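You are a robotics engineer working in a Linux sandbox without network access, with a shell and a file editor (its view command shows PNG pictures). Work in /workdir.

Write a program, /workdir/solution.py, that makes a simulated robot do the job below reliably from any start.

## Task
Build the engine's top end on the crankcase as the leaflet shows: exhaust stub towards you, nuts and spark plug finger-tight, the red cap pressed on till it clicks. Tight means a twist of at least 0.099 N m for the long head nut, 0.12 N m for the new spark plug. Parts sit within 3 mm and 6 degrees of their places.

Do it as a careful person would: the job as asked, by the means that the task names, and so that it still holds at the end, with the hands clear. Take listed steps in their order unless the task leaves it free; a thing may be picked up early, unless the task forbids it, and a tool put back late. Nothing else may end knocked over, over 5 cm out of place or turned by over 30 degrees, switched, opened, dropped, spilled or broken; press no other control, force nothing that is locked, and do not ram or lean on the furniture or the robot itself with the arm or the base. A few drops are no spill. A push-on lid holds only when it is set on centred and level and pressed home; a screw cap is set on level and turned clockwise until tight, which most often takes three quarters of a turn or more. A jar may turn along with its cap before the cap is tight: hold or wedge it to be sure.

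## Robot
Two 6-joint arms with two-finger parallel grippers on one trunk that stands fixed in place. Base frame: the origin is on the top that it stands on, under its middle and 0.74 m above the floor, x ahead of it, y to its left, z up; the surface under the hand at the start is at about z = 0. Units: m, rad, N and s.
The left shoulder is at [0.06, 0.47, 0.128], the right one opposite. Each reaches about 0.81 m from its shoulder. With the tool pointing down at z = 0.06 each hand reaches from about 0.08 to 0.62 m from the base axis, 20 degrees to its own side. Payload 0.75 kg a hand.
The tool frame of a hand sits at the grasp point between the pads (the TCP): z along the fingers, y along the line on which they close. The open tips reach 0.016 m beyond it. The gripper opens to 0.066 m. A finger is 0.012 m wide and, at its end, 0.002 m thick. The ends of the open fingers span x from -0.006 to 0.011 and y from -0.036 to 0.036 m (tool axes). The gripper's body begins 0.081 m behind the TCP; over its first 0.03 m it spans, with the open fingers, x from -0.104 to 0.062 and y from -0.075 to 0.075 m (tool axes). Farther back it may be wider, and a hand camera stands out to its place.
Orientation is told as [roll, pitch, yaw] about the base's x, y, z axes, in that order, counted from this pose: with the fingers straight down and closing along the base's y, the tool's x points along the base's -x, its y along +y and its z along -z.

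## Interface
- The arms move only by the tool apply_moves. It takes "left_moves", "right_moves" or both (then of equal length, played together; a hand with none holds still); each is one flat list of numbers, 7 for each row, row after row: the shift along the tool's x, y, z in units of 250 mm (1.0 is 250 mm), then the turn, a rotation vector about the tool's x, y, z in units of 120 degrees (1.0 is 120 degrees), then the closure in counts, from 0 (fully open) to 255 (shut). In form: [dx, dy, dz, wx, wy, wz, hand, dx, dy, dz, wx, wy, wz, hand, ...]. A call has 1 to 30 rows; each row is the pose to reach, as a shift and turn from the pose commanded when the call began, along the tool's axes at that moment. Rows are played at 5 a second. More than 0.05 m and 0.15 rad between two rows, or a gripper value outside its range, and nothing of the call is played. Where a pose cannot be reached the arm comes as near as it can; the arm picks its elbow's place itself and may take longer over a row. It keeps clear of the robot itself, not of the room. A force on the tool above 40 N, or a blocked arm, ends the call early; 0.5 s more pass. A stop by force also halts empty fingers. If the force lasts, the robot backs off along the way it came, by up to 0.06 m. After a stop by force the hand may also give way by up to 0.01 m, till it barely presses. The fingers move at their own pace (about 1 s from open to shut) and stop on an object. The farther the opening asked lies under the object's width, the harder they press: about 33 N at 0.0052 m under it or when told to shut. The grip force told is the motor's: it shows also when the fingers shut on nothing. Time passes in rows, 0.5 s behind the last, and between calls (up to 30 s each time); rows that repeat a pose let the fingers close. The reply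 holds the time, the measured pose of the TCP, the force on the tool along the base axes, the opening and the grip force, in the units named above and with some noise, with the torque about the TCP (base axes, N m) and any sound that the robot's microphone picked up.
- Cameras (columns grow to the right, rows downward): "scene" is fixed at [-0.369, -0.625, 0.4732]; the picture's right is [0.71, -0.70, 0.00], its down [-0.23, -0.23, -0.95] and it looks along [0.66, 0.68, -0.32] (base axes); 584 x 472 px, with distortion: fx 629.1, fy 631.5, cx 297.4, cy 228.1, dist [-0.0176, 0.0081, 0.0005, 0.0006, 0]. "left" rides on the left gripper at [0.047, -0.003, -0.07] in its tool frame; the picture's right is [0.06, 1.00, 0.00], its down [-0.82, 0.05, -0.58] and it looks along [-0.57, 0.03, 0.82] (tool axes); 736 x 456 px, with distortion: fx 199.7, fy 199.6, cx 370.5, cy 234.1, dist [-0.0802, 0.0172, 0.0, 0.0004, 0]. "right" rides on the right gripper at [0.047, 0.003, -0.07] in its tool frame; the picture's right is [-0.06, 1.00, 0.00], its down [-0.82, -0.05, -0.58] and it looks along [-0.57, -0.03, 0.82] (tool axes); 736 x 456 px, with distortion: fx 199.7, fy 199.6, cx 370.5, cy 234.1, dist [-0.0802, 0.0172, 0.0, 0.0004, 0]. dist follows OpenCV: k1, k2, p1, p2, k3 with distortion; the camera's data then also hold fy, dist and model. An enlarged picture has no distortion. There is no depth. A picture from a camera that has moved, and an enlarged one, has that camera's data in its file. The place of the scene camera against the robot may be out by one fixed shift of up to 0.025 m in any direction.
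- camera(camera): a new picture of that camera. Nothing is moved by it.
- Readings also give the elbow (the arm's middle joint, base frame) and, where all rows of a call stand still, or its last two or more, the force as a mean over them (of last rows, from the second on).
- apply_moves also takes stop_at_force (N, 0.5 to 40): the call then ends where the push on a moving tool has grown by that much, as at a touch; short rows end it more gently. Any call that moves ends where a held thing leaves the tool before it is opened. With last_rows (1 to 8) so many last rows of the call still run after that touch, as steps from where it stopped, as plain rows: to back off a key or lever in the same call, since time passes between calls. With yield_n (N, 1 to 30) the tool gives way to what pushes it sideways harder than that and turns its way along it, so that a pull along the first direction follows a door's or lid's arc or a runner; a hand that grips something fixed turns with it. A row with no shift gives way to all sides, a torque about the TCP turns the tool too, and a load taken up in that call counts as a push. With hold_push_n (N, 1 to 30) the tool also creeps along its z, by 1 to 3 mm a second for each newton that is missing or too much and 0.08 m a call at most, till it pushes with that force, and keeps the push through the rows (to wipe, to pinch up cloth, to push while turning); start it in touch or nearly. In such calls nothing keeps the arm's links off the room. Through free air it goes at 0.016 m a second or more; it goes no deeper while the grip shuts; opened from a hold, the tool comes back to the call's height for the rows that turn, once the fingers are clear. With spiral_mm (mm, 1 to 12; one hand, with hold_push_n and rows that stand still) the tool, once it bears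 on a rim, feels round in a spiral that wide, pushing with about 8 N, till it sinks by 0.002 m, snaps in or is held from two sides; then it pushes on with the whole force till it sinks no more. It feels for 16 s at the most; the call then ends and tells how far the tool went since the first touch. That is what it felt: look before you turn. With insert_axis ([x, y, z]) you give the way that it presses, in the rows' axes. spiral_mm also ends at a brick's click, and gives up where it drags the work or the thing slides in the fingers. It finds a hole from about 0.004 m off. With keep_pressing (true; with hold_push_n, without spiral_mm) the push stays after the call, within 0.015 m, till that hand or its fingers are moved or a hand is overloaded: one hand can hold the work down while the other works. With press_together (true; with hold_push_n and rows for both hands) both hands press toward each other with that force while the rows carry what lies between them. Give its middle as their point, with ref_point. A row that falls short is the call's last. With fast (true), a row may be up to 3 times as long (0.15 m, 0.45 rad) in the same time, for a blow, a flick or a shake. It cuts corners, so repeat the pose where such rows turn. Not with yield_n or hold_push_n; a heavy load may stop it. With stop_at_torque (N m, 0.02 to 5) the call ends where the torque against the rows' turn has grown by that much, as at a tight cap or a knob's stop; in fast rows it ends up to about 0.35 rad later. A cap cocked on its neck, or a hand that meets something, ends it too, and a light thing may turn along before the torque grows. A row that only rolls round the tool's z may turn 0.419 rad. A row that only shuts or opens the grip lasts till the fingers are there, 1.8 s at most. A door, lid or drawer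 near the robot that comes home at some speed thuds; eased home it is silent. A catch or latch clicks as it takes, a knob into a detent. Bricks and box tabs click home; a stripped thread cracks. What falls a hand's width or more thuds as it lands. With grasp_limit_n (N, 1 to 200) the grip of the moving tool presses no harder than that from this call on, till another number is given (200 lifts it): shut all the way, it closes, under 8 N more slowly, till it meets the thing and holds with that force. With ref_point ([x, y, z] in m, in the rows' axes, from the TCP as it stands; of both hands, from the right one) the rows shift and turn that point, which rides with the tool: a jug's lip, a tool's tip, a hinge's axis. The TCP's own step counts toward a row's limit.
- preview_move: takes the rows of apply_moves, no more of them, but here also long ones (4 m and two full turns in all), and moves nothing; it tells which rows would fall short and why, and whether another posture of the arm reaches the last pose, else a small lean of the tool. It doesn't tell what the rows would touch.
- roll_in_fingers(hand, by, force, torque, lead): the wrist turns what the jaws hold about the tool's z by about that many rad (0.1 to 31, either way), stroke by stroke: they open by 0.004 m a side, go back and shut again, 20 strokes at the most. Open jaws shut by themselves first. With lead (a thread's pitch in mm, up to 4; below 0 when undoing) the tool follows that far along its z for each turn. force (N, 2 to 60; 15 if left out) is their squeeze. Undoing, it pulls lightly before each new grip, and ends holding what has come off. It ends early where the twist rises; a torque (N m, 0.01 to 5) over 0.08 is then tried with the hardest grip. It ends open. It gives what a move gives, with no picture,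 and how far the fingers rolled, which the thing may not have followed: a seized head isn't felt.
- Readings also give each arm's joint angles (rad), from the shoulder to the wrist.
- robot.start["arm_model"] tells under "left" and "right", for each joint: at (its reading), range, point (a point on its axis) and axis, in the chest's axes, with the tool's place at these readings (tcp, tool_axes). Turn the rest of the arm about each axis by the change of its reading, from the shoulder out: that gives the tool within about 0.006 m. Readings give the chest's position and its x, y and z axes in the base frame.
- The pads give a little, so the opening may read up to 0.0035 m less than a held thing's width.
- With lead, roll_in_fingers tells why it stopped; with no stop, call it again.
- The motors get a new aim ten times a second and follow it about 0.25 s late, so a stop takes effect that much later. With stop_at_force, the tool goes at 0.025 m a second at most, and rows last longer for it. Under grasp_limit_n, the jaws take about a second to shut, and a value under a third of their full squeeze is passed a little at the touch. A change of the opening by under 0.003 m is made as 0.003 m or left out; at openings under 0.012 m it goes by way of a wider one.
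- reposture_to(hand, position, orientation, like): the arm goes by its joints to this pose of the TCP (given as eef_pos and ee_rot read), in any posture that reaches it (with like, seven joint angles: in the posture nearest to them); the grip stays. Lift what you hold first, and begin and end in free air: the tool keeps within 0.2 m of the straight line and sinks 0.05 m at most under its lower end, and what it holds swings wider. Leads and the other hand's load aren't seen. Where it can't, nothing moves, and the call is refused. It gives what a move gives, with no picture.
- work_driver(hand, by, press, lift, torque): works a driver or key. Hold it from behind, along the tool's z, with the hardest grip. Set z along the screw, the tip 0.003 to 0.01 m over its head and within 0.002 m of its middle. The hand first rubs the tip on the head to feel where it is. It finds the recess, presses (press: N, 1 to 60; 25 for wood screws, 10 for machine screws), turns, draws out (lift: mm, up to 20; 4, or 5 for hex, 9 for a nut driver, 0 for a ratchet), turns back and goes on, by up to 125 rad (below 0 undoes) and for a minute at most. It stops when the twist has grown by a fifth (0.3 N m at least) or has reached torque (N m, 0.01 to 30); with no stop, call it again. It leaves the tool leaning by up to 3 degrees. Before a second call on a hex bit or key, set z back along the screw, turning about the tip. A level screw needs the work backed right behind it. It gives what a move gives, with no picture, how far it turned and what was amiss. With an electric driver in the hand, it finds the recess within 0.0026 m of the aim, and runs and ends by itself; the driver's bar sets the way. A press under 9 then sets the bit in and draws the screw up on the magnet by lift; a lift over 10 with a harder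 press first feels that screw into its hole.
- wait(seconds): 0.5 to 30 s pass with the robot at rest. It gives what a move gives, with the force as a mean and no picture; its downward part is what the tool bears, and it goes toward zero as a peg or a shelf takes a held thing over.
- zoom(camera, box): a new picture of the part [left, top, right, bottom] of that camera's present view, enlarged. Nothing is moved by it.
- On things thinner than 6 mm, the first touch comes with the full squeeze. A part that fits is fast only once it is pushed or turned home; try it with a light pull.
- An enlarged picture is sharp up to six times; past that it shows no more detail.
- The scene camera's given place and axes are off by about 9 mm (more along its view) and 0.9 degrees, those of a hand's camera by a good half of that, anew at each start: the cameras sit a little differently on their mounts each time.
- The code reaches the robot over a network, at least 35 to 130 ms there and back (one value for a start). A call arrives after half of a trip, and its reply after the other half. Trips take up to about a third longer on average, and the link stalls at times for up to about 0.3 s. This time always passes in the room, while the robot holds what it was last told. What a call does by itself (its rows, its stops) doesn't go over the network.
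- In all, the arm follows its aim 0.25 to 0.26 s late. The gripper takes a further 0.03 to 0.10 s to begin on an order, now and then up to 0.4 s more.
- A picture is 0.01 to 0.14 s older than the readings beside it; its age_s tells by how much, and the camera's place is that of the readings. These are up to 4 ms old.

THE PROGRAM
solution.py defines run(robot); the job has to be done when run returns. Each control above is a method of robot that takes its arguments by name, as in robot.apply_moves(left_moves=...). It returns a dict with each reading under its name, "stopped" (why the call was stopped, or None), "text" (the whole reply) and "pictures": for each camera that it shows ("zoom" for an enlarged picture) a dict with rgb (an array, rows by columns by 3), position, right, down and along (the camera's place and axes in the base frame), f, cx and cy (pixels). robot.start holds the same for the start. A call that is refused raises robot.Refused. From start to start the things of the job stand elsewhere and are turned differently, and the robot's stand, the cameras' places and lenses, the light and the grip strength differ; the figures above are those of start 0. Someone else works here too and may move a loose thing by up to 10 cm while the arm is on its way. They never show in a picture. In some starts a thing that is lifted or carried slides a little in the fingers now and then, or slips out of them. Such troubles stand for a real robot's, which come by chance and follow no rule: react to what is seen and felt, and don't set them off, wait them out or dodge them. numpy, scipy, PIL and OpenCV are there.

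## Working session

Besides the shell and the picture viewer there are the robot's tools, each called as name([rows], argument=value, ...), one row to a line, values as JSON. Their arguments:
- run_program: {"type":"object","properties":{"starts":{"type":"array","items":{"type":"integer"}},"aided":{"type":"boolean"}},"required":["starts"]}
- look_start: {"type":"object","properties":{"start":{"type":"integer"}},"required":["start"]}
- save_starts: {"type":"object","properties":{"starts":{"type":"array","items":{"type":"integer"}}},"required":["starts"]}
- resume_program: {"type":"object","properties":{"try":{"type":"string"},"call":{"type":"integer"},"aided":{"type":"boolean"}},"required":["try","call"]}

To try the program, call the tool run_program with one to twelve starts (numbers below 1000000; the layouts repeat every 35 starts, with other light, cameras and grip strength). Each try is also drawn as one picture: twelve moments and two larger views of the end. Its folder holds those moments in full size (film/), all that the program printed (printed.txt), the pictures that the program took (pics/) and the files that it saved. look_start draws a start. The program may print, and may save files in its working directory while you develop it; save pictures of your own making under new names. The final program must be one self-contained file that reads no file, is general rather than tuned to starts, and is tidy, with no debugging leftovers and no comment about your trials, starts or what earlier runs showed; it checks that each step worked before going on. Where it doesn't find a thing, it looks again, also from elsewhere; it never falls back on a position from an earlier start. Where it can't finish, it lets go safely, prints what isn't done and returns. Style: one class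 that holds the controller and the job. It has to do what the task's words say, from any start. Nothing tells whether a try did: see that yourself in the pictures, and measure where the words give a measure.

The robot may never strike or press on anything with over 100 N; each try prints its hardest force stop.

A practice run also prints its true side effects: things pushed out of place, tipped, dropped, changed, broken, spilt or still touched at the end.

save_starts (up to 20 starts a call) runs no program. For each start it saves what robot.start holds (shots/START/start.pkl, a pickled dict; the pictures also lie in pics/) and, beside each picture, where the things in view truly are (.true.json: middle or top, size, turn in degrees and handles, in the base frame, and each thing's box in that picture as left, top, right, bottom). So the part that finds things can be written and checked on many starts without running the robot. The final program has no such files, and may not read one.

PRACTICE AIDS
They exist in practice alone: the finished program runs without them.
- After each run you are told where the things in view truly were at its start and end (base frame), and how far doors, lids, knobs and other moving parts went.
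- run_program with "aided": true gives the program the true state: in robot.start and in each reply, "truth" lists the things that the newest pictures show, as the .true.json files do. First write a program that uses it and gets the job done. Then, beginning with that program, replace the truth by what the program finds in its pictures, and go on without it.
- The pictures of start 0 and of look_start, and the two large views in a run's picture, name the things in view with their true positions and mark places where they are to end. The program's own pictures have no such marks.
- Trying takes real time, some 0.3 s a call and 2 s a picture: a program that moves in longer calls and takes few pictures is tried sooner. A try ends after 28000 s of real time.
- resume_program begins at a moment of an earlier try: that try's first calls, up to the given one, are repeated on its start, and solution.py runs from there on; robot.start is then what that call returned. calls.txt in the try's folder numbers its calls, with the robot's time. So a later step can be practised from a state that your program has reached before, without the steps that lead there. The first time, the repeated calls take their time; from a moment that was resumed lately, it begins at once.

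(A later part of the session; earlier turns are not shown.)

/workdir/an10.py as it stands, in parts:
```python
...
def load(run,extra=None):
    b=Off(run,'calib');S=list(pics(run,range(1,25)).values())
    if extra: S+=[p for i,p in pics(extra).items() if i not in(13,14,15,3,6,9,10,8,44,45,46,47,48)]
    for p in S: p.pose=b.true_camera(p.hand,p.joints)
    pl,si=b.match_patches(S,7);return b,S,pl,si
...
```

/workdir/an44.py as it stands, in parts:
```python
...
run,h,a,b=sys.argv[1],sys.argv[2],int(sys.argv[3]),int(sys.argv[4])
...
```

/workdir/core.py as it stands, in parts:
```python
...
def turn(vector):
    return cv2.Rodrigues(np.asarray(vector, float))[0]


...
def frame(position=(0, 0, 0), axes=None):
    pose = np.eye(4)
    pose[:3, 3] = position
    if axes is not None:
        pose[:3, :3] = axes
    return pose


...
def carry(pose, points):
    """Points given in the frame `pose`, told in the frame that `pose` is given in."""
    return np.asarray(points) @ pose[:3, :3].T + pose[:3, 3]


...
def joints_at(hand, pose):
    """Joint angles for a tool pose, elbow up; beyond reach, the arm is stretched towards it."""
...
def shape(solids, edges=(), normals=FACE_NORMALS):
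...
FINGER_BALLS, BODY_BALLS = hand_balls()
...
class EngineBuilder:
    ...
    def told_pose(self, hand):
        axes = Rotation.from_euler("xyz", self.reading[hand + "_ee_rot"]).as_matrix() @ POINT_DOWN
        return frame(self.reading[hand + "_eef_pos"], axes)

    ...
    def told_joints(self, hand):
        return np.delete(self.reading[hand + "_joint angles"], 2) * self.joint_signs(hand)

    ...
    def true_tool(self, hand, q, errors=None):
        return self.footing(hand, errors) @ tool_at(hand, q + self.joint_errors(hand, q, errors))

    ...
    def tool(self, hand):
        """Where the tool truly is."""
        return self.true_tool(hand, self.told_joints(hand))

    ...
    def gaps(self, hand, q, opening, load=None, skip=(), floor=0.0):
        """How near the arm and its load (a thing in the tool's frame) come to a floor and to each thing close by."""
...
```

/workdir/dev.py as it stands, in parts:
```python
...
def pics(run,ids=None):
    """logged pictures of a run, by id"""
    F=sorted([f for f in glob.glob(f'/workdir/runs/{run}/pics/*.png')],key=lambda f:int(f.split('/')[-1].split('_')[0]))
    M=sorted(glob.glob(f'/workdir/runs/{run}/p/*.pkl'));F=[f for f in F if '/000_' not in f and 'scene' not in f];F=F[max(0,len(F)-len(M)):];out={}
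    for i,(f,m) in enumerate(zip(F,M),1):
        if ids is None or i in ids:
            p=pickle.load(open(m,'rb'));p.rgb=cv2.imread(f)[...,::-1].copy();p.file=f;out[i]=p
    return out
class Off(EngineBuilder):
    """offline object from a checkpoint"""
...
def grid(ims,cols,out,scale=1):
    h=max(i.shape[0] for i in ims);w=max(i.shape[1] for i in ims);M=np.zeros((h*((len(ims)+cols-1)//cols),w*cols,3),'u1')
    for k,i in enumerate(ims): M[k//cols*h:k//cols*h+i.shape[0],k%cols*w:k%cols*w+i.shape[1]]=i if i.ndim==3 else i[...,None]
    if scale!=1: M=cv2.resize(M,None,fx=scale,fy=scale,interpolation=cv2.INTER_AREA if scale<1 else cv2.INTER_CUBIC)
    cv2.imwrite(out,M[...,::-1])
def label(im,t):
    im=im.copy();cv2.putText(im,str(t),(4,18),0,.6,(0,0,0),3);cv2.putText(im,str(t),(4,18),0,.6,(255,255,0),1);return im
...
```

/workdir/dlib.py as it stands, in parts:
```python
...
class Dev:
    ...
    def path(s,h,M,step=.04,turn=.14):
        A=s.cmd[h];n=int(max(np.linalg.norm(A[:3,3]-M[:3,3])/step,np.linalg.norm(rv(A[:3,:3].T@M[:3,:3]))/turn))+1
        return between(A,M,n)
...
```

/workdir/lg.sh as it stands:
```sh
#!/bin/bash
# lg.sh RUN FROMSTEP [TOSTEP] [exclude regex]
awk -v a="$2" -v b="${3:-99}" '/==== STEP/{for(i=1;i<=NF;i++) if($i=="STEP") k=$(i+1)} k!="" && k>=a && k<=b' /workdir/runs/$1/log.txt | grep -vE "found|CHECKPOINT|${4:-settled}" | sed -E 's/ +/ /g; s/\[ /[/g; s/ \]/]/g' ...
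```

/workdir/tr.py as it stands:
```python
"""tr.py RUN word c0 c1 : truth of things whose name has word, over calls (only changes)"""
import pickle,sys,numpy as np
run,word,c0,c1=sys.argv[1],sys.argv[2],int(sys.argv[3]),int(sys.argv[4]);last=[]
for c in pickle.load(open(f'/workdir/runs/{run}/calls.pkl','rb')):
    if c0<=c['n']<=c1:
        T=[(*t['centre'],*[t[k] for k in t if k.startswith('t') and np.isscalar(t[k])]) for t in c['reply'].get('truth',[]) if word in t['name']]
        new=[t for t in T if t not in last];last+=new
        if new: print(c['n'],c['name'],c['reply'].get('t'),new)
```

View /workdir/v/a.png

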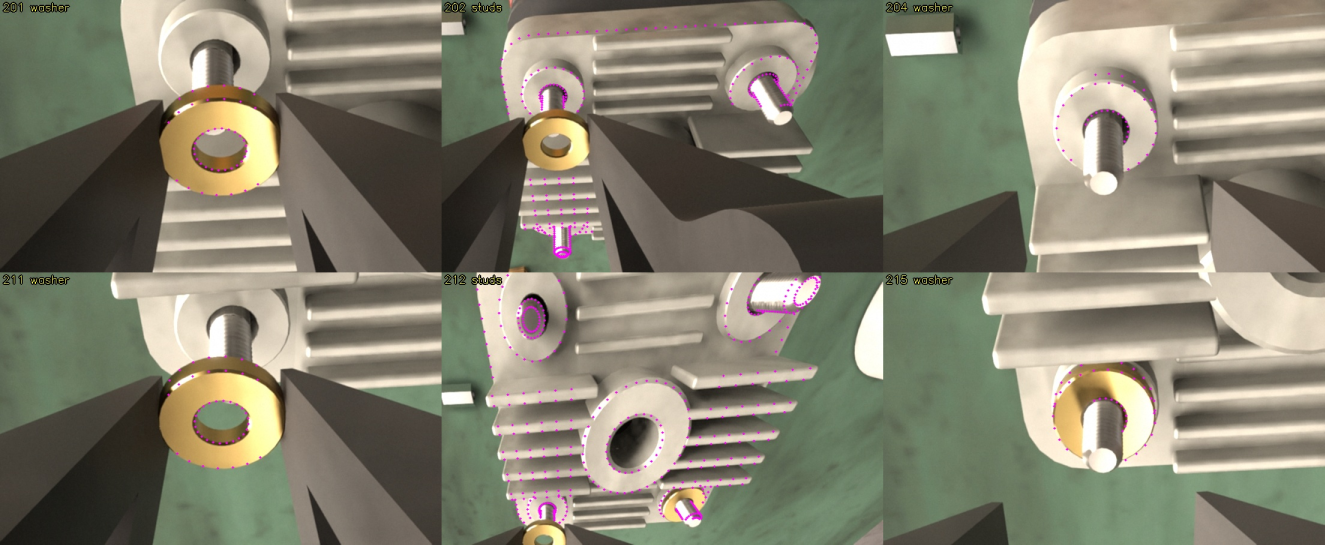

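```bash
cd /workdir; cat > an62.py <<'EOF'
import re,glob,collections,sys,numpy as np
R=collections.defaultdict(list);D=collections.defaultdict(list)
for f in sorted(glob.glob('runs/%s_start*/log.txt'%sys.argv[1])):
    S=f.split('start')[1].split('/')[0];kind=None;n=0
    for l in open(f):
        m=re.search(r'TRY (.*) t ',l)
        if m or 'END' in l:
            if kind and n: R[kind].append(n)
            kind=m and m.group(1);n=0
        if 'lowered' in l: n+=1
        m=re.search(r'look ([a-z ]+) \[([-\d., ]+)\] \[(.*)\]',l)
        if m and m.group(2).count(',')==3:
            s=np.array(eval(m.group(2)));d=np.array(m.group(3).split(),float)
            D[m.group(1)].append((S,l.split(']')[0][1:],s.argmax(),s.max()-s[0],np.hypot(*d[:2]),d[2],np.hypot(*d[3:5])))
for k in R: print(k,R[k])
for k,v in D.items():
    a=np.array([x[2:] for x in v]);print(k,len(v),'median xy %.1f z %.1f'%(np.median(a[:,2]),np.median(a[:,3])),[(x[0],x[1].split()[1],round(float(x[3]),2),round(float(x[4]),1),float(x[5])) for x in v if abs(x[5])>1.2 or x[4]>1.3])
EOF
python an62.py 031
```

```text
dowel [1, 3, 1, 1, 1, 2, 1, 1, 1, 1, 3, 1, 1, 1, 7, 2, 1, 1, 7, 7, 1, 1, 5, 4, 1, 1, 1, 1, 3, 7, 3, 1, 1, 2, 2]
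base gasket [2, 1, 1, 1, 1, 1, 1, 1, 1]
barrel [2, 1, 1, 1, 1, 1, 1, 1, 1]
head gasket [5, 3, 2, 2, 2, 2, 2, 2]
head [1, 1, 1, 1, 1, 1, 1, 1]
washer [1, 1, 7, 1, 1, 5, 1, 2, 2, 13, 1, 2, 9, 1, 1, 1, 1, 4, 2, 1, 1, 1, 1, 1, 4, 8, 1, 1, 1, 7, 1]
nut [1, 1, 1, 1, 1, 1, 5, 3, 1, 2, 1, 1, 1, 1, 3, 1, 1, 1, 1, 1, 1, 1, 1, 1, 1, 5, 18, 1, 1, 3, 4]
plug [2, 1, 1, 2, 1, 1]
cap [1, 1, 1, 1, 1, 1]
dowel 76 median xy 0.2 z 0.0 [('13', 'p68', 0.09, 1.3, -2.1), ('13', 'p152', 0.03, 1.2, -2.7), ('15', 'p53', 0.0, 0.8, 2.7), ('15', 'p65', 0.14, 3.1, -1.5), ('15', 'p100', 0.01, 0.6, -6.0), ('15', 'p112', 0.16, 1.6, -2.3), ('28', 'p53', 0.02, 0.6, -3.0), ('28', 'p55', 0.0, 0.6, -2.8), ('28', 'p95', 0.09, 2.0, -1.9), ('28', 'p106', 0.02, 0.7, -3.0), ('30', 'p53', 0.02, 1.1, -3.0), ('30', 'p121', 0.09, 1.5, -2.0), ('30', 'p132', 0.13, 1.1, -2.3), ('31', 'p115', 0.14, 1.9, -2.1), ('31', 'p227', 0.02, 1.2, -2.2), ('32', 'p53', 0.02, 1.7, -1.9), ('32', 'p100', 0.08, 1.7, -1.9), ('34', 'p53', 0.03, 1.4, -2.6), ('34', 'p63', 0.02, 0.7, -2.8), ('34', 'p110', 0.04, 1.4, -2.7), ('43', 'p53', 0.02, 0.3, -3.0), ('43', 'p63', 0.09, 1.8, -2.1), ('43', 'p148', 0.14, 1.5, -2.2), ('43', 'p159', 0.11, 1.7, -2.2), ('77', 'p115', 0.03, 1.4, -2.7)]
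base gasket 26 median xy 0.6 z 0.0 []
barrel 32 median xy 0.7 z -0.1 [('15', 'p86', 0.26, 0.1, -4.2), ('15', 'p93', 0.22, 0.5, -6.9), ('31', 'p85', 0.0, 0.3, -2.7), ('77', 'p96', 0.21, 1.1, -7.8)]
head gasket 16 median xy 0.3 z 0.0 []
head 19 median xy 0.4 z 0.1 [('15', 'p131', 0.06, 0.8, -3.5), ('59', 'p81', 0.0, 1.2, -1.5)]
washer 68 median xy 0.3 z 0.0 [('28', 'p144', 0.01, 1.7, -2.0), ('28', 'p154', 0.03, 1.6, -1.9), ('28', 'p166', 0.02, 1.3, -2.4), ('30', 'p172', 0.01, 1.4, -2.0), ('32', 'p177', 0.01, 1.9, -1.7), ('32', 'p189', 0.0, 1.7, -1.8), ('43', 'p199', 0.05, 1.9, -2.0), ('43', 'p201', 0.0, 1.6, -1.9), ('43', 'p211', 0.01, 1.6, -1.9), ('77', 'p214', 0.02, 1.7, -2.1), ('77', 'p216', 0.0, 1.7, -1.9)]
nut 107 median xy 0.5 z 0.1 [('13', 'p221', 0.03, 1.0, 2.1), ('15', 'p259', 0.13, 0.5, 3.4), ('28', 'p251', 0.0, 1.5, -0.7), ('32', 'p202', 0.01, 1.3, 2.4), ('34', 'p271', 0.4, 0.7, -5.4), ('77', 'p243', 0.02, 1.8, 2.9), ('77', 'p245', 0.01, 1.4, 2.5), ('77', 'p248', 0.04, 0.4, 2.6), ('77', 'p249', 0.05, 0.8, 2.5), ('77', 'p254', 0.01, 1.1, -2.4), ('77', 'p300', 0.03, 0.3, 3.3)]
plug 20 median xy 0.5 z -0.1 [('15', 'p287', 0.0, 1.4, -0.1), ('43', 'p340', 0.0, 1.7, -0.4), ('77', 'p370', 0.02, 0.8, 1.8), ('77', 'p375', 0.0, 1.4, 0.1)]
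cap 15 median xy 1.1 z 0.1 [('30', 'p322', 0.01, 1.8, -0.8), ('32', 'p317', 0.0, 1.5, -0.1), ('32', 'p324', 0.05, 1.6, -1.6), ('34', 'p308', 0.04, 1.2, -2.8), ('34', 'p313', 0.01, 0.6, -6.1), ('43', 'p357', 0.04, 0.8, 4.1), ('77', 'p389', 0.0, 1.3, 0.4), ('77', 'p391', 0.04, 0.4, -3.1)]
```

```bash
cd /workdir; cat > ms.py <<'EOF'
"""ms.py cols scale RUN:ids RUN:ids ... (overlay if there; ids with r suffix = raw)"""
from dev import *
import sys
ims=[]
for a in sys.argv[3:]:
    run,ids=a.split(':')
    if '_' not in run: run=os.environ.get('R','031')+'_start'+run
    for i in ids.split(','):
        raw=i.endswith('r');i=int(i.rstrip('r'));f=f'/workdir/runs/{run}/o/%04d.jpg'%i
        ims.append(label(cv2.imread(f)[...,::-1] if os.path.exists(f) and not raw else pics(run,[i])[i].rgb,'%d%s%s'%(i,' '*18,run.split('start')[1])))
grid(ims,int(sys.argv[1]),'/workdir/v/a.png',float(sys.argv[2]))
EOF
python ms.py 4 .5 15:63,65,110,112 43:146,148,157,159 30:53,130,132 31:115
```

```text
(no output)
```

View /workdir/v/a.png

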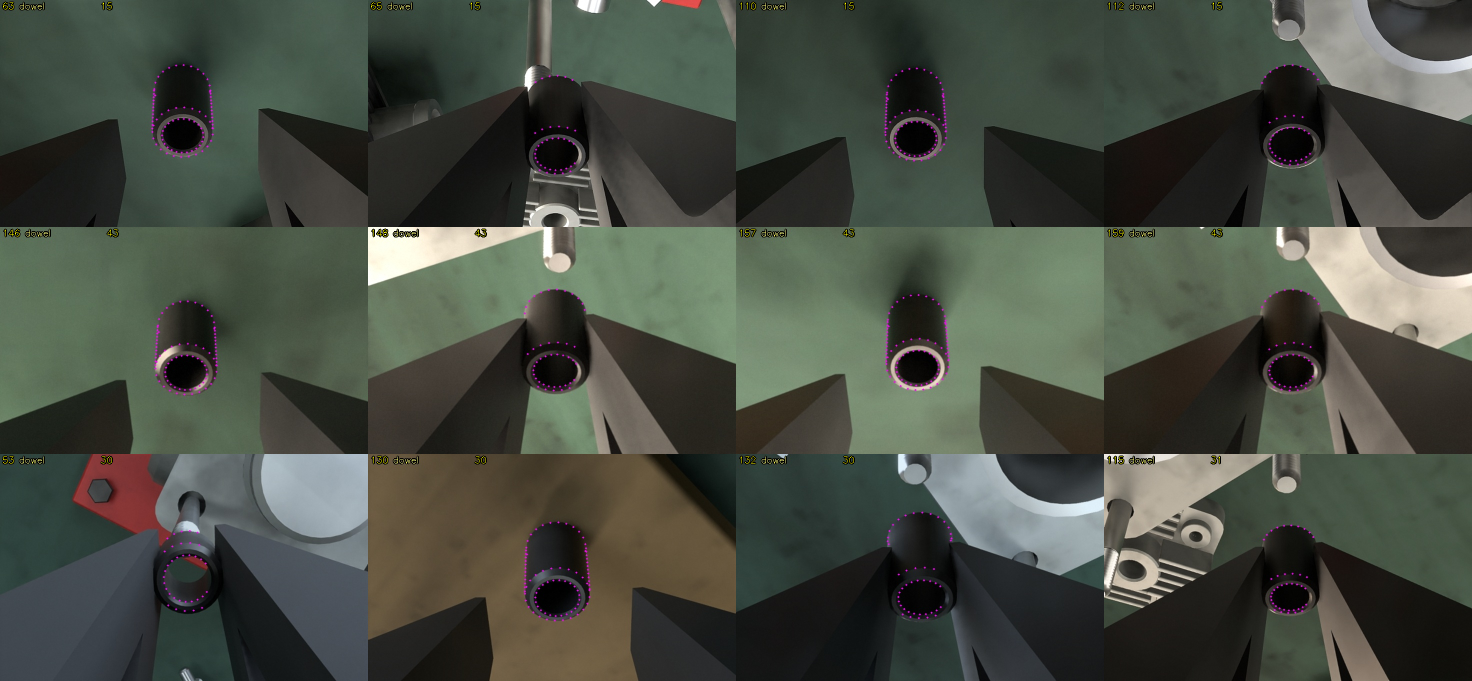

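```bash
cd /workdir; W=190 ./lg.sh 031_start28 13 15 "settled|twist|hexagon|look nut|studs|warmth|stub|tighten|pressed|lowered|board|gasket|barrel|head " | cut -c1-190 | head -70
```

```text
[809 p194] ==== STEP 13 nut
[809 p194] TRY nut t 1156.5 real 1767 cpu 103
[812 p195] examine nut [0.69, 0.24, 0.18, 0.67, 0.4, 0.53] False [0.1593 0.0167 0.0071]
[812 p195] TROUBLE no arm gets at the nut
[816 p195] TRY nut t 1169.1 real 1780 cpu 108
[820 p196] examine nut [0.7, 0.16, 0.09, 0.71, 0.46, 0.42] False [0.4304 -0.1235 0.007]
[820 p196] plan nut right 5.9 216 [0.59 0.39 1.91 0.82 0.46 1.88] [0.73 0.95 1. 1.06 1.2 -1.79]
[820 p196] plan nut left 2.0 72 [-0.96 0.55 1.45 0.13 0.92 -0.45] [-1.18 0.43 1.08 0.05 1.39 -0.09]
[820 p196] plan nut right 4.32 192 [0.59 0.39 1.91 0.82 0.46 1.88] [1.01 0.31 2.25 1.4 0.96 -2.44]
[820 p196] plan nut right 1.47 96 [1.4 0.19 2.06 0.15 0.73 -0.53] [1.08 0.39 1.14 0.12 1.44 -0.51]
[820 p196] plan nut right 4.4 192 [0.59 0.39 1.91 0.82 0.46 1.88] [0.84 0.96 0.98 1.09 0.9 -1.58]
[820 p196] plan nut left 1.8 72 [-0.77 0.47 1.6 -0.2 0.95 1.23] [-1.18 0.43 1.08 0.05 1.39 -0.09]
[828 p199] closed 0.0139 [0.1 0.1 -0.1 2.5 5.6 -2.6]
[840 p201] examine nut [0.92, 0.65, 0.55, 0.51, 0.46] True [0.1007 -0.0801 0.0121]
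[840 p201] plan nut right 1.46 96 [1.4 0.19 2.06 0.15 0.73 -0.53] [1.08 0.39 1.14 0.12 1.44 -0.51]
[845 p203] TROUBLE the nut is no longer where it was
[849 p203] TRY nut t 1234.4 real 1838 cpu 112
[852 p204] examine nut [0.01, 0.01, 0.01, 0.01, 0.01] True [0.1008 -0.0786 0.012]
[892 p223] examine nut [0.73, 0.19, 0.17, 0.74, 0.43, 0.4] False [0.3599 -0.2483 0.0158]
[892 p223] plan nut right 3.3 288 [0.39 0.7 1.41 0.41 1.74 0.46] [0.8 0.79 1.21 0.91 0.9 -1.53]
[892 p223] plan nut left 1.84 72 [-0.86 0.6 1.37 -0.18 1.04 1.11] [-1.18 0.43 1.08 0.05 1.39 -0.09]
[892 p223] plan nut right 3.18 216 [0.42 0.59 1.53 0.35 1.58 0.48] [0.84 0.96 0.98 1.09 0.9 -1.58]
[892 p223] plan nut left 1.8 72 [-0.77 0.47 1.6 -0.2 0.95 1.23] [-1.18 0.43 1.08 0.05 1.39 -0.09]
[892 p223] plan nut right 3.3 288 [0.39 0.7 1.41 0.41 1.74 0.46] [1.16 0.21 2.28 1.42 0.62 -2.13]
[892 p223] plan nut right 1.46 84 [1.44 0.23 1.99 0.06 0.73 -0.17] [1.08 0.39 1.14 0.12 1.44 -0.51]
[901 p226] closed 0.0139 [-0.5 -0.6 -0.3 7.9 -4.9 -1.7]
[912 p228] examine nut [0.85, 0.49, 0.85, 0.49, 0.51] True [0.1005 -0.0594 0.0122]
[912 p228] plan nut right 1.45 84 [1.44 0.23 1.98 0.06 0.73 -0.16] [1.08 0.39 1.14 0.12 1.44 -0.51]
[922 p231] closed 0.0121 [0.6 -0.3 0.4 0.9 -7.8 -2.1]
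[1009 p243] stopped right stopped in row 8 (right hand): the torque grew by the amount asked; the commanded pose is now the measured one
[1022 p245] ==== STEP 14 nut
[1022 p245] TRY nut t 1529.5 real 2195 cpu 129
[1025 p246] examine nut [0.67, 0.18, 0.17, 0.67, 0.39, 0.51] False [0.1599 0.0165 0.007]
[1025 p246] TROUBLE no arm gets at the nut
[1029 p246] TRY nut t 1545.3 real 2210 cpu 133
[1033 p247] examine nut [0.63, 0.63, 0.53, 0.78, 0.46] True [0.1352 -0.1178 0.01]
[1033 p247] plan nut left 1.82 84 [-1.48 0.8 0.99 0.07 1.11 -0.21] [-1.08 0.25 1.35 -0.08 1.33 0.55]
[1051 p250] closed 0.0121 [-0.1 -0.5 -0.4 1.6 3.9 5.1]
[1135 p262] stopped left stopped in row 8 (left hand): the torque grew by the amount asked; the commanded pose is now the measured one
[1148 p264] ==== STEP 15 nut
[1148 p264] TRY nut t 1751.6 real 2475 cpu 138
[1150 p264] stopped left stopped in row 24 (left hand): the force on the tool passed its limit at 70 N (the readings are from after the stop); the commanded pose is now the measured one
[1151 p264] TROUBLE the left arm was stopped on its way
[1155 p264] TRY nut t 1763.5 real 2482 cpu 138
[1157 p265] examine nut [0.7, 0.24, 0.17, 0.69, 0.39, 0.53] False [0.1604 0.0159 0.0074]
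[1157 p265] TROUBLE no arm gets at the nut
[1161 p265] TRY nut t 1776.1 real 2495 cpu 143
[1162 p265] stopped left stopped in row 18 (left hand): the force on the tool passed its limit at 52 N (the readings are from after the stop); the commanded pose is now the measured one
[1163 p265] TROUBLE the left arm was stopped on its way
[1167 p265] TRY nut t 1785.0 real 2501 cpu 144
[1168 p265] stopped left stopped in row 5 (left hand): the force on the tool passed its limit at 40 N (the readings are from after the stop); the commanded pose is now the measured one
[1170 p265] stopped left stopped in row 4 (left hand): the force on the tool passed its limit at 40 N (the readings are from after the stop); the commanded pose is now the measured one
[1172 p265] stopped left stopped in row 4 (left hand): the force on the tool passed its limit at 40 N (the readings are from after the stop); the commanded pose is now the measured one
[1174 p265] stopped left stopped in row 4 (left hand): the force on the tool passed its limit at 40 N (the readings are from after the stop); the commanded pose is now the measured one
[1175 p265] TROUBLE the left arm was stopped on its way
[1179 p265] TRY nut t 1799.2 real 2510 cpu 144
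[1182 p266] examine nut [0.16, 0.16, 0.14, 0.15, 0.14] True [0.2583 -0.1111 0.0206]
[1222 p285] examine nut [0.16, 0.16, 0.13, 0.14, 0.1] True [0.2126 -0.4001 0.012]
[1224 p286] examine nut [0.4, 0.13, 0.12, 0.4, 0.39, 0.4] False [0.3191 -0.4054 0.0064]
[1224 p286] plan nut right 5.91 216 [0.81 -0.04 2.72 -1.34 0.78 2.46] [0.78 0.83 1.15 0.9 0.99 1.56]
[1224 p286] plan nut left 1.67 72 [-0.85 0.64 1.31 -0.2 1.11 -1.76] [-1.2 0.41 1.11 -0.14 1.46 -2.2]
[1224 p286] plan nut right 4.84 168 [0.69 -0.11 2.68 -1.09 0.64 -1.04] [1. 0.34 2.2 1.31 1.02 -2.42]
[1224 p286] plan nut right 1.11 60 [1.45 0.29 1.88 0.02 0.99 1.96] [1.22 0.47 1.01 0.02 1.68 -0.36]
[1224 p286] plan nut right 4.76 168 [0.69 -0.11 2.68 -1.09 0.64 -1.04] [0.87 0.86 1.17 1.17 0.69 -1.57]
[1224 p286] plan nut left 1.63 72 [-0.76 0.54 1.48 -0.21 1.11 -1.4] [-1.2 0.41 1.11 -0.14 1.46 -2.2]
[1232 p288] stopped right stopped in row 3 (right hand): the force on the tool passed its limit at 40 N (the readings are from after the stop); the commanded pose is now the measured one
[1233 p288] TROUBLE the right arm was stopped on its way
[1237 p288] TRY nut t 1888.3 real 2588 cpu 154
[1240 p289] examine nut [0.12, 0.08, 0.08, 0.12, 0.1, 0.06] False [0.3296 -0.4132 0.0065]
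[1280 p308] examine nut [0.11, 0.11, 0.13, 0.16, 0.12] True [0.2154 -0.3931 0.012]
```

View /workdir/runs/031_start28/film.png

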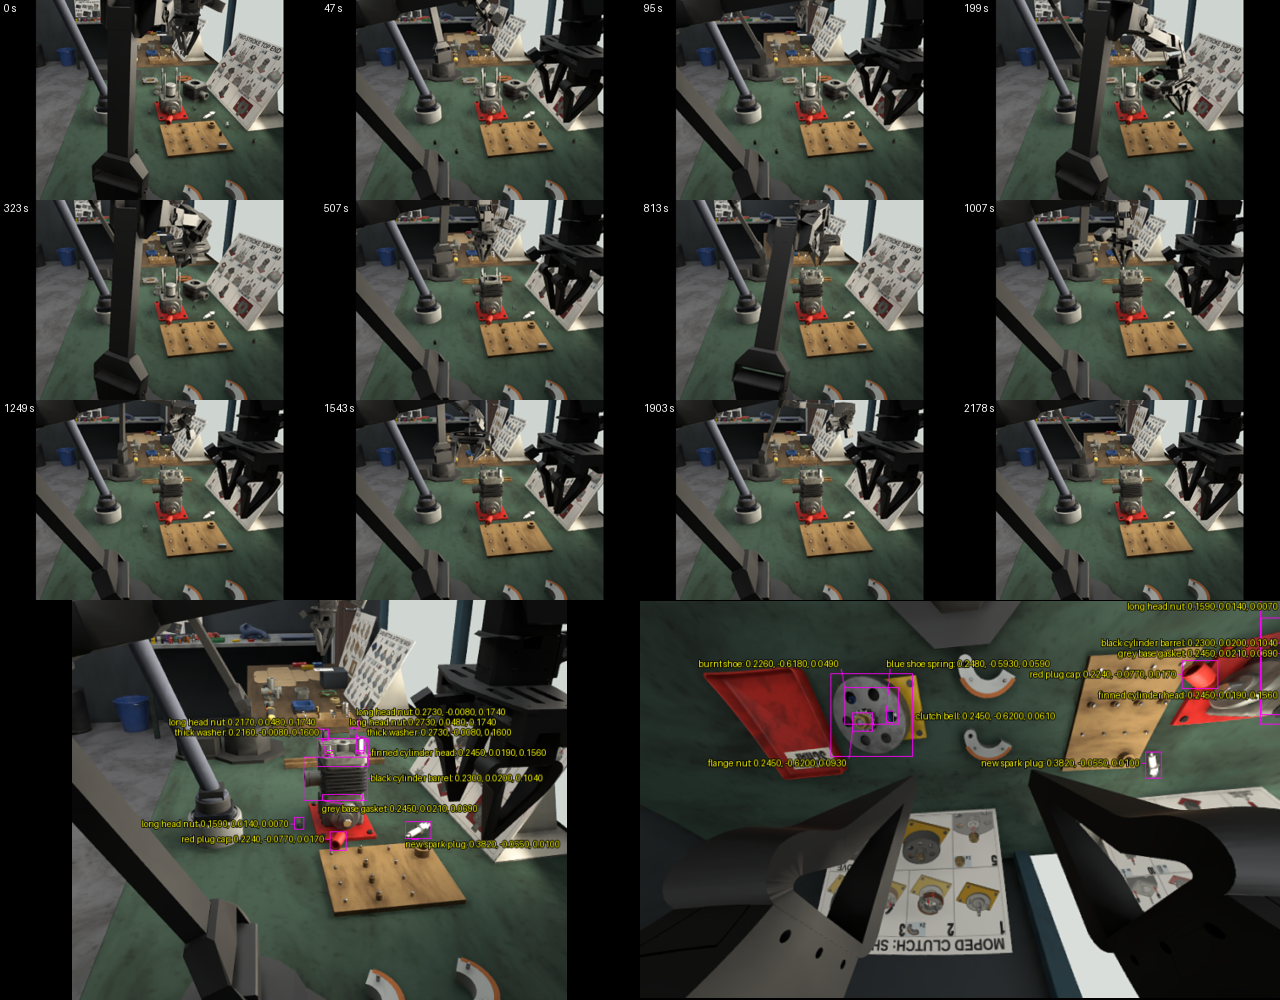

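```bash
cd /workdir; grep -h "shut in" runs/031_start28/log.txt; cat an44.py; python - <<'EOF'
from dev import *
import re
def gapnames(b,hand,q,op=.066):
    out=[]
    for t in b.things:
        g=b.gaps(hand,q,op,skip=[o for o in b.things if o is not t])
        if len(g)>1 and g[1]<.05: out.append((t.kind,round(g[1]*1e3)))
    return out
for run in ('031_start28','031_start13','031_start30','031_start31','031_start32','031_start34','031_start15','031_start43'):
    C=pickle.load(open(f'runs/{run}/calls.pkl','rb'));b=Off(run,'ready');prev=None;last=None
    for c in C:
        r=c['reply']
        if r.get('stopped') and 'passed its limit' in r['stopped']:
            hand='left' if 'left hand' in r['stopped'] else 'right';b.reading=r;q=b.told_joints(hand)
            if last is None or np.abs(q-last).max()>.1:
                print(run[4:],c['n'],hand,re.search(r'at (\d+) N',r['stopped']).group(1),q.round(2),b.tool(hand)[:3,3].round(3),r[hand+'_ft_force'],[g for g in gapnames(b,hand,q) if g[0] in('mast','leaflet','arm base','foreign')])
            last=q
EOF
```

```text
[245 p81]   shut in? cap 3.8 False
[245 p81]   shut in? plug 1.3 False
[245 p81]   shut in? washer 0.8 False
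[245 p81]   shut in? washer 0.7 False
[245 p81]   shut in? nut 5.5 False
[245 p81]   shut in? nut inf inf
import sys,pickle,numpy as np
run,h,a,b=sys.argv[1],sys.argv[2],int(sys.argv[3]),int(sys.argv[4])
C=pickle.load(open(f'runs/{run}/calls.pkl','rb'))
for c in C:
    if a<=c['n']<=b and 't' in c['reply']:
        r=c['reply'];print(c['n'],c['name'],len(c['args'].get(h+'_moves',[]))//7,r['t'],r[h+'_eef_pos'],r[h+'_ee_rot'],r[h+'_opening'],r[h+'_finger_force'],r[h+'_ft_force'],r.get('heard'))
start28 1150 left 70 [ 0.19  0.3   1.02 -0.79  1.12 -1.82] [0.625 0.459 0.37 ] [3.1, 4.4, 10.8] []
start28 1162 left 52 [-0.14  0.45  0.98 -0.8   0.97 -1.95] [0.648 0.278 0.315] [15.4, -0.3, 10.6] [('leaflet', 40)]
start28 1168 left 40 [-0.12  0.48  0.87 -0.76  1.06 -2.03] [0.646 0.284 0.333] [-11.2, 4.4, -3.0] []
start28 1232 right 40 [ 0.7  -0.16  2.68 -1.13  0.67 -1.  ] [ 0.314 -0.398  0.031] [2.7, 1.2, -0.3] [('arm base', 34), ('foreign', 7), ('foreign', -11)]
start28 1282 left 63 [-0.03  0.41  1.05  0.56  1.21  1.81] [0.616 0.563 0.258] [4.9, -2.4, 7.6] []
start28 1378 left 50 [-0.15  0.43  1.03  0.64  1.28  1.74] [0.615 0.508 0.255] [6.1, -4.4, 10.4] []
start28 1434 left 69 [-0.01  0.41  1.04  0.55  1.21  1.82] [0.616 0.57  0.26 ] [7.5, -1.6, 8.1] []
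start13 2062 left 40 [ 0.16  0.61  0.87 -0.69  1.23 -2.1 ] [0.674 0.45  0.233] [10.4, 4.0, 10.0] []
start30 228 right 43 [ 0.9   0.34  1.73  0.68  0.63 -1.14] [ 0.32  -0.02   0.086] [1.0, 0.6, 1.8] []
start30 1015 right 40 [1.05 0.7  0.65 0.02 1.79 0.36] [ 0.32  -0.01   0.186] [5.8, 11.0, 7.6] []
start30 1442 left 40 [-1.12  0.62  0.73  0.07  1.82 -1.38] [0.291 0.017 0.202] [-0.9, 3.7, -2.7] []
start31 247 left 40 [-1.23  0.54  0.73 -0.15  1.53  0.41] [ 0.217 -0.065  0.258] [-2.4, 5.3, -5.4] []
start32 281 left 40 [-0.93  0.86  0.71 -0.11  1.62 -1.3 ] [0.378 0.001 0.077] [4.3, -5.3, -0.4] []
start32 293 left 40 [-0.93  0.69  0.73 -0.12  1.59 -1.3 ] [ 0.38  -0.003  0.164] [-16.7, 22.4, -12.5] []
start34 270 left 40 [-1.2   0.55  0.81 -0.16  1.49  0.26] [ 0.233 -0.062  0.224] [-8.9, 26.5, -17.7] []
start34 456 right 40 [1.   0.45 1.15 0.03 1.51 1.77] [ 0.322 -0.061  0.161] [1.8, 3.0, 4.4] []
start15 168 left 40 [-0.97  0.36  1.71 -0.71  0.76  1.26] [0.266 0.004 0.085] [-4.3, 4.0, -2.6] []
start15 278 left 40 [-1.22  0.56  0.8  -0.09  1.48  0.27] [ 0.237 -0.065  0.224] [-8.6, 26.3, -16.2] []
start15 392 right 40 [1.13 0.54 1.   0.06 1.58 1.93] [ 0.267 -0.007  0.161] [-2.2, -4.5, -0.3] []
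start43 569 right 40 [ 1.13  0.57  0.96 -0.02  1.64  1.89] [ 0.28  -0.008  0.162] [-1.4, -3.7, -2.0] []
```

```bash
cd /workdir; sed -n 1,30p src/d_calib.py; python - <<'EOF'
from dev import *
import re
def balls(b,hand,q,opening=.066):
    tool=b.true_tool(hand,q);finger=FINGER_BALLS+[0,opening/2,0,0];B=np.r_[finger,finger*[1,-1,1,1],BODY_BALLS]
    return carry(tool,B[:,:3]),B[:,3]
for run,ns in (('031_start28',(1150,1162,1168,1170,1282,1378,1434)),('031_start13',(2062,))):
    C={c['n']:c for c in pickle.load(open(f'runs/{run}/calls.pkl','rb'))};b=Off(run,'ready')
    print([(t.kind,carry(t.pose,t.shape.points).min(0).round(2),carry(t.pose,t.shape.points).max(0).round(2)) for t in b.things if t.kind in('leaflet','foreign')])
    for n in ns:
        m=n-1
        while 't' not in C[m]['reply'] or 'left_eef_pos' not in C[m]['reply']: m-=1
        b.reading=C[m]['reply'];T0=b.told_pose('left');rows=np.reshape(C[n]['args']['left_moves'],(-1,7));k=int(re.search(r'row (\d+)',C[n]['reply']['stopped']).group(1))
        out=[]
        for r in rows[max(0,k-3):k]:
            q=joints_at('left',T0@frame(r[:3]*.25,turn(r[3:6]*np.radians(120))));P,R=balls(b,'left',q);i=(P[:,0]+R).argmax();out.append((P[i]+[R[i],0,0]).round(3))
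        print(n,k,len(rows),out)
EOF
```

```text
    # ---- calibration on the bench top's pattern ----

    def survey_poses(self, hand):
        """Tool poses high over the bench that see all of it and turn every joint."""
        stations = [(0.30, 0.46, 0.25, 0, 10, 0), (0.41, 0.46, 0.26, 20, 10, -20), (0.42, 0.38, 0.27, 30, 5, -140),
                    (0.42, 0.26, 0.27, 25, -20, -130), (0.40, 0.10, 0.26, 10, -20, -30), (0.31, 0.20, 0.29, 0, 20, 40),
                    (0.30, 0.06, 0.26, 0, -15, 20), (0.20, 0.06, 0.26, -5, -15, -60), (0.17, 0.10, 0.25, -25, -5, -130),
                    (0.16, 0.24, 0.25, -10, 0, -170), (0.24, 0.20, 0.27, 0, -40, -120), (0.32, 0.28, 0.29, 45, -10, -10),
                    (0.22, 0.30, 0.28, -15, 15, 50), (0.14, 0.22, 0.27, -30, 10, 0), (0.30, 0.36, 0.27, 25, 35, -60)]
        poses = []
        for x, y, z, ahead, outward, yaw in stations:
            lean = turn(np.radians([outward * SIDE[hand], -ahead, 0]))
            poses.append(frame([x, y * SIDE[hand], z], lean @ about_z(np.radians(yaw) * SIDE[hand]) @ POINT_DOWN))
        return poses

    def park_pose(self, hand):
        return frame([0.27, 0.47 * SIDE[hand], 0.28], POINT_DOWN)

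    def swing_to(self, hand, pose):
        q = self.joints_for(hand, pose)
        self.play(hand, self.rows_along(hand, [q]) + [q])

    def survey(self):
        pictures = []
        for hand in SIDE:
            self.swing_to(hand, self.park_pose(hand))
        for hand in SIDE:
            for pose in self.survey_poses(hand):
                self.swing_to(hand, pose)
                pictures.append(self.picture(hand))
[('leaflet', array([ 0.46, -0.17,  0.  ]), array([0.68, 0.27, 0.26])), ('foreign', array([ 0.2 , -0.44,  0.  ]), array([ 0.24, -0.38,  0.03])), ('foreign', array([ 0.29, -0.48,  0.  ]), array([ 0.35, -0.38,  0.03])), ('foreign', array([ 0.49, -0.48,  0.  ]), array([ 0.57, -0.4 ,  0.2 ]))]
1150 24 29 [array([0.663, 0.468, 0.385]), array([0.692, 0.47 , 0.397]), array([0.717, 0.474, 0.407])]
1162 18 21 [array([0.702, 0.316, 0.325]), array([0.717, 0.359, 0.331]), array([0.729, 0.403, 0.335])]
1168 5 5 [array([0.711, 0.34 , 0.276]), array([0.719, 0.412, 0.297]), array([0.724, 0.442, 0.263])]
1170 4 4 [array([0.71 , 0.344, 0.273]), array([0.72 , 0.373, 0.241]), array([0.727, 0.444, 0.265])]
1282 18 20 [array([0.663, 0.541, 0.325]), array([0.682, 0.534, 0.316]), array([0.699, 0.528, 0.305])]
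1378 19 20 [array([0.677, 0.476, 0.314]), array([0.694, 0.464, 0.303]), array([0.71 , 0.451, 0.29 ])]
1434 18 20 [array([0.667, 0.552, 0.328]), array([0.686, 0.546, 0.318]), array([0.703, 0.541, 0.307])]
[('leaflet', array([ 0.51, -0.24,  0.  ]), array([0.72, 0.19, 0.26])), ('foreign', array([0.15, 0.55, 0.  ]), array([0.62, 0.6 , 0.03])), ('foreign', array([ 0.35, -0.5 ,  0.  ]), array([ 0.39, -0.44,  0.03]))]
2062 19 19 [array([0.691, 0.482, 0.307]), array([0.707, 0.495, 0.293]), array([0.722, 0.467, 0.222])]
```

```bash
cd /workdir; python - <<'EOF'
from dev import *
ims=[label(cv2.imread(f'shots/{s}/pics/000_scene.png')[...,::-1],s) for s in (28,13,5,20)]
grid(ims,2,'v/a.png',1)
EOF
```

```text
(no output)
```

View /workdir/v/a.png

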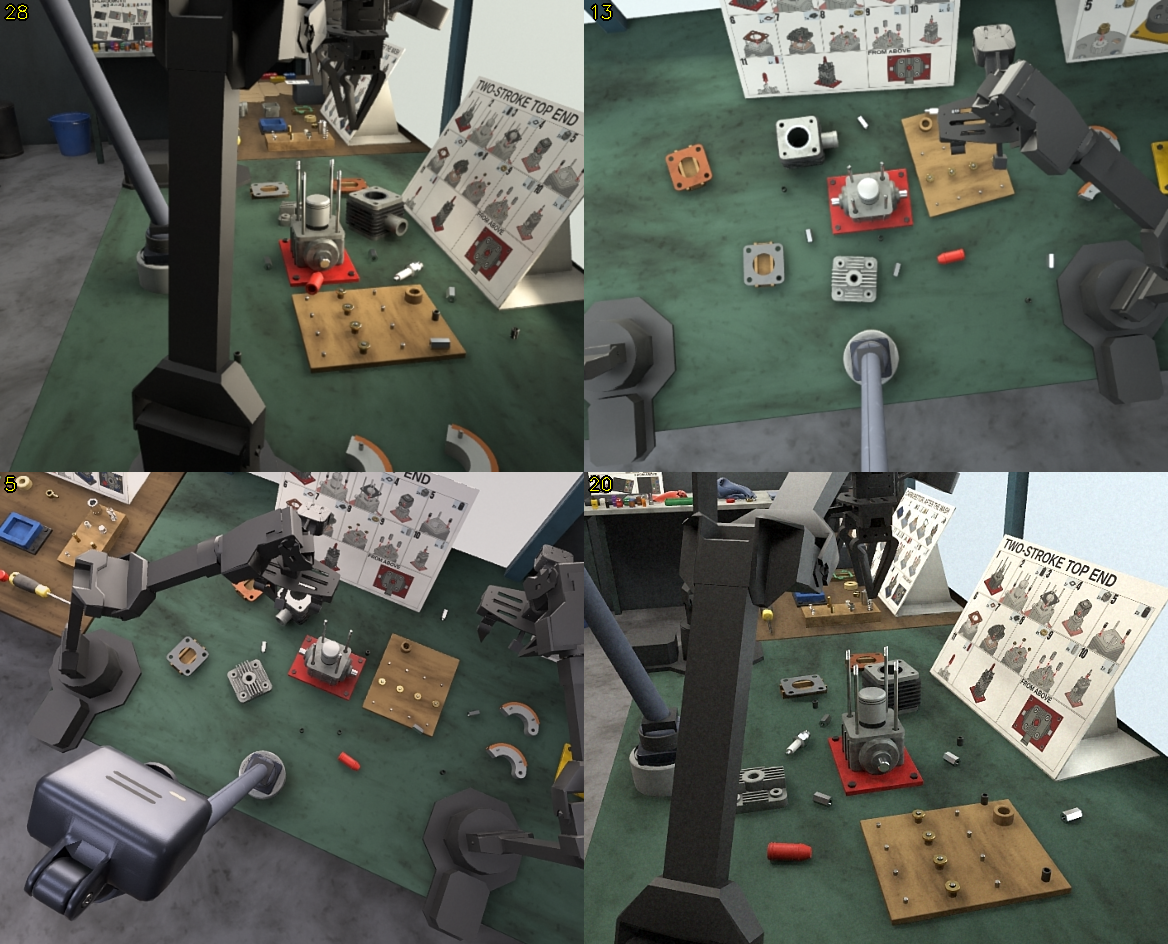

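```bash
cd /workdir; W=160 ./lg.sh 031_start13 13 15 "settled|twist|hexagon|studs|warmth|stub|tighten|pressed|lowered|board|gasket|barrel|head |plan|TRY|examine nut \[0.[012]" | cut -c1-150 | head -48; python tr.py 031_start13 nut 880 1260 | grep "\-0.3" | cut -c1-150 | head -20
```

```text
[899 p244] ==== STEP 13 nut
[903 p245] examine nut [0.65, 0.2, 0.11, 0.63, 0.48, 0.4] False [0.1361 -0.3625 0.0078]
[906 p246] look nut [0.72] [0.9 0.5 -0.1 1.7 -3. 0.1]
[907 p246] OUT OF REACH [0.3977 -0.0685 2.5414 0.3644 1.2127 0.3229]
[909 p246] TROUBLE the right arm was stopped on its way
[916 p247] examine nut [0.58, 0.13, 0.12, 0.6, 0.36, 0.32] False [0.1558 -0.0687 0.0073]
[919 p248] look nut [0.6] [-1.4 -0.5 0.2 -2. -2.4 -0.7]
[921 p249] look nut [0.67] [0.3 -0.3 -0.4 -1.3 -4. 1.6]
[926 p250] look nut [0.74] [0.1 0.1 -0.3 -2.3 -2. -2.5]
[927 p250] closed 0.0139 [0.7 0.1 1. -1.7 9.8 1.]
[930 p251] look nut [0.9, 0.81, 0.79, 0.52] [-0.4 0.4 -0.1 -0.8 0.6 2.7]
[938 p252] examine nut [0.61, 0.16, 0.15, 0.61, 0.39, 0.5] False [0.0817 -0.121 0.0072]
[942 p253] look nut [0.75] [-0.8 -0.4 0.5 -1.3 2.1 -2.2]
[944 p254] look nut [0.72] [0.5 -1.3 -0.7 -1.7 0.5 -2.7]
[947 p255] look nut [0.75] [-0.2 0.4 -0.3 3.1 -3.8 0.2]
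[948 p255] closed 0.0139 [0.6 0.1 0.3 -2.6 6.7 1.8]
[951 p256] look nut [0.92, 0.49, 0.89, 0.33] [-0.4 0.3 -0.5 -9.3 8.8 -1.4]
[959 p257] examine nut [0.92, 0.51, 0.92, 0.48, 0.5] True [0.1226 -0.06 0.0121]
[962 p258] look nut [0.72] [-0.7 1.1 0.4 0. 0. 5.2]
[964 p259] look nut [0.74] [-0.4 0.1 -0.3 0. 0. -1.6]
[969 p260] look nut [0.74] [0.3 0.6 0. 0. 0. 3.1]
[970 p260] closed 0.0121 [0.2 0.9 0.4 1.6 -2.1 1.4]
[973 p261] look nut [0.8, 0.72, 0.62, 0.3] [-0.6 -0.2 0. 5.2 1.8 -6.1]
[978 p263] look nut [0.81, 0.72, 0.65, 0.34] [-0. -0. 0.1 0.8 -0.1 -3.3]
[1059 p272] stopped right stopped in row 6 (right hand): the torque grew by the amount asked; the commanded pose is now the measured one
[1076 p274] ==== STEP 14 nut
[1084 p276] look nut [0.67] [-2.7 -2.2 0.2 -1.1 -3.1 4.1]
[1086 p277] look nut [0.69] [0.7 -0.2 -0.2 -0.5 -1.7 -1.4]
[1093 p278] look nut [0.72] [0.1 0. -0.3 0.5 -0.8 -0.4]
[1094 p278] closed 0.0139 [0.6 0.2 0.2 -4.7 9. 1.3]
[1097 p279] look nut [0.83, 0.79, 0.84, 0.28] [0.4 -0.9 -0. 31.5 -10.7 1.4]
[1106 p280] examine nut [0.81, 0.56, 0.61, 0.46, 0.47] True [0.1397 0.0009 0.0121]
[1111 p281] look nut [0.64] [-1. -1.2 0.3 0. 0. -5.7]
[1113 p282] look nut [0.57] [-0. 0.1 -0. 0. 0. -3.3]
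[1115 p283] look nut [0.57] [-0. 0.4 0.2 0. 0. -3.2]
[1116 p283] closed 0.0121 [0.6 -0.2 -0.4 -2. -0.5 1.8]
[1120 p284] look nut [0.7, 0.66, 0.47, 0.41] [0.5 0.1 0.4 0.2 3. -1.8]
[1125 p286] look nut [0.68, 0.61, 0.46, 0.36] [0. 0.1 0.2 -1.6 -0.5 -0.3]
[1214 p295] stopped right stopped in row 10 (right hand): the torque grew by the amount asked; the commanded pose is now the measured one
[1230 p297] ==== STEP 15 nut
[1233 p298] examine nut [0.6, 0.21, 0.17, 0.58, 0.39, 0.46] False [0.1344 -0.3619 0.0081]
[1236 p299] look nut [0.7] [2.4 -1.3 -0.3 -3.8 -2.8 -0.2]
[1237 p299] OUT OF REACH [0.3944 -0.0635 2.5459 0.3564 1.2151 0.325]
[1239 p299] TROUBLE the right arm was stopped on its way
[1340 p344] examine nut [0.31, 0.09, 0.09, 0.28, 0.3, 0.3] False [-0.0562 0.424 0.0066]
[1342 p344] OUT OF REACH [-2.9628 -0.3084 2.4073 0.1458 1.5426 0.1211]
[1344 p344] TROUBLE the left arm was stopped on its way
[1896 p598] examine nut [0.65, 0.18, 0.12, 0.64, 0.42, 0.47] False [0.1362 -0.3636 0.0072]
880 reposture_to 1280.7 [(0.267, -0.002, 0.174, 180), (0.241, 0.094, 0.007, 90), (0.157, -0.067, 0.007, 90), (0.139, -0.361, 0.007, 90)]
```

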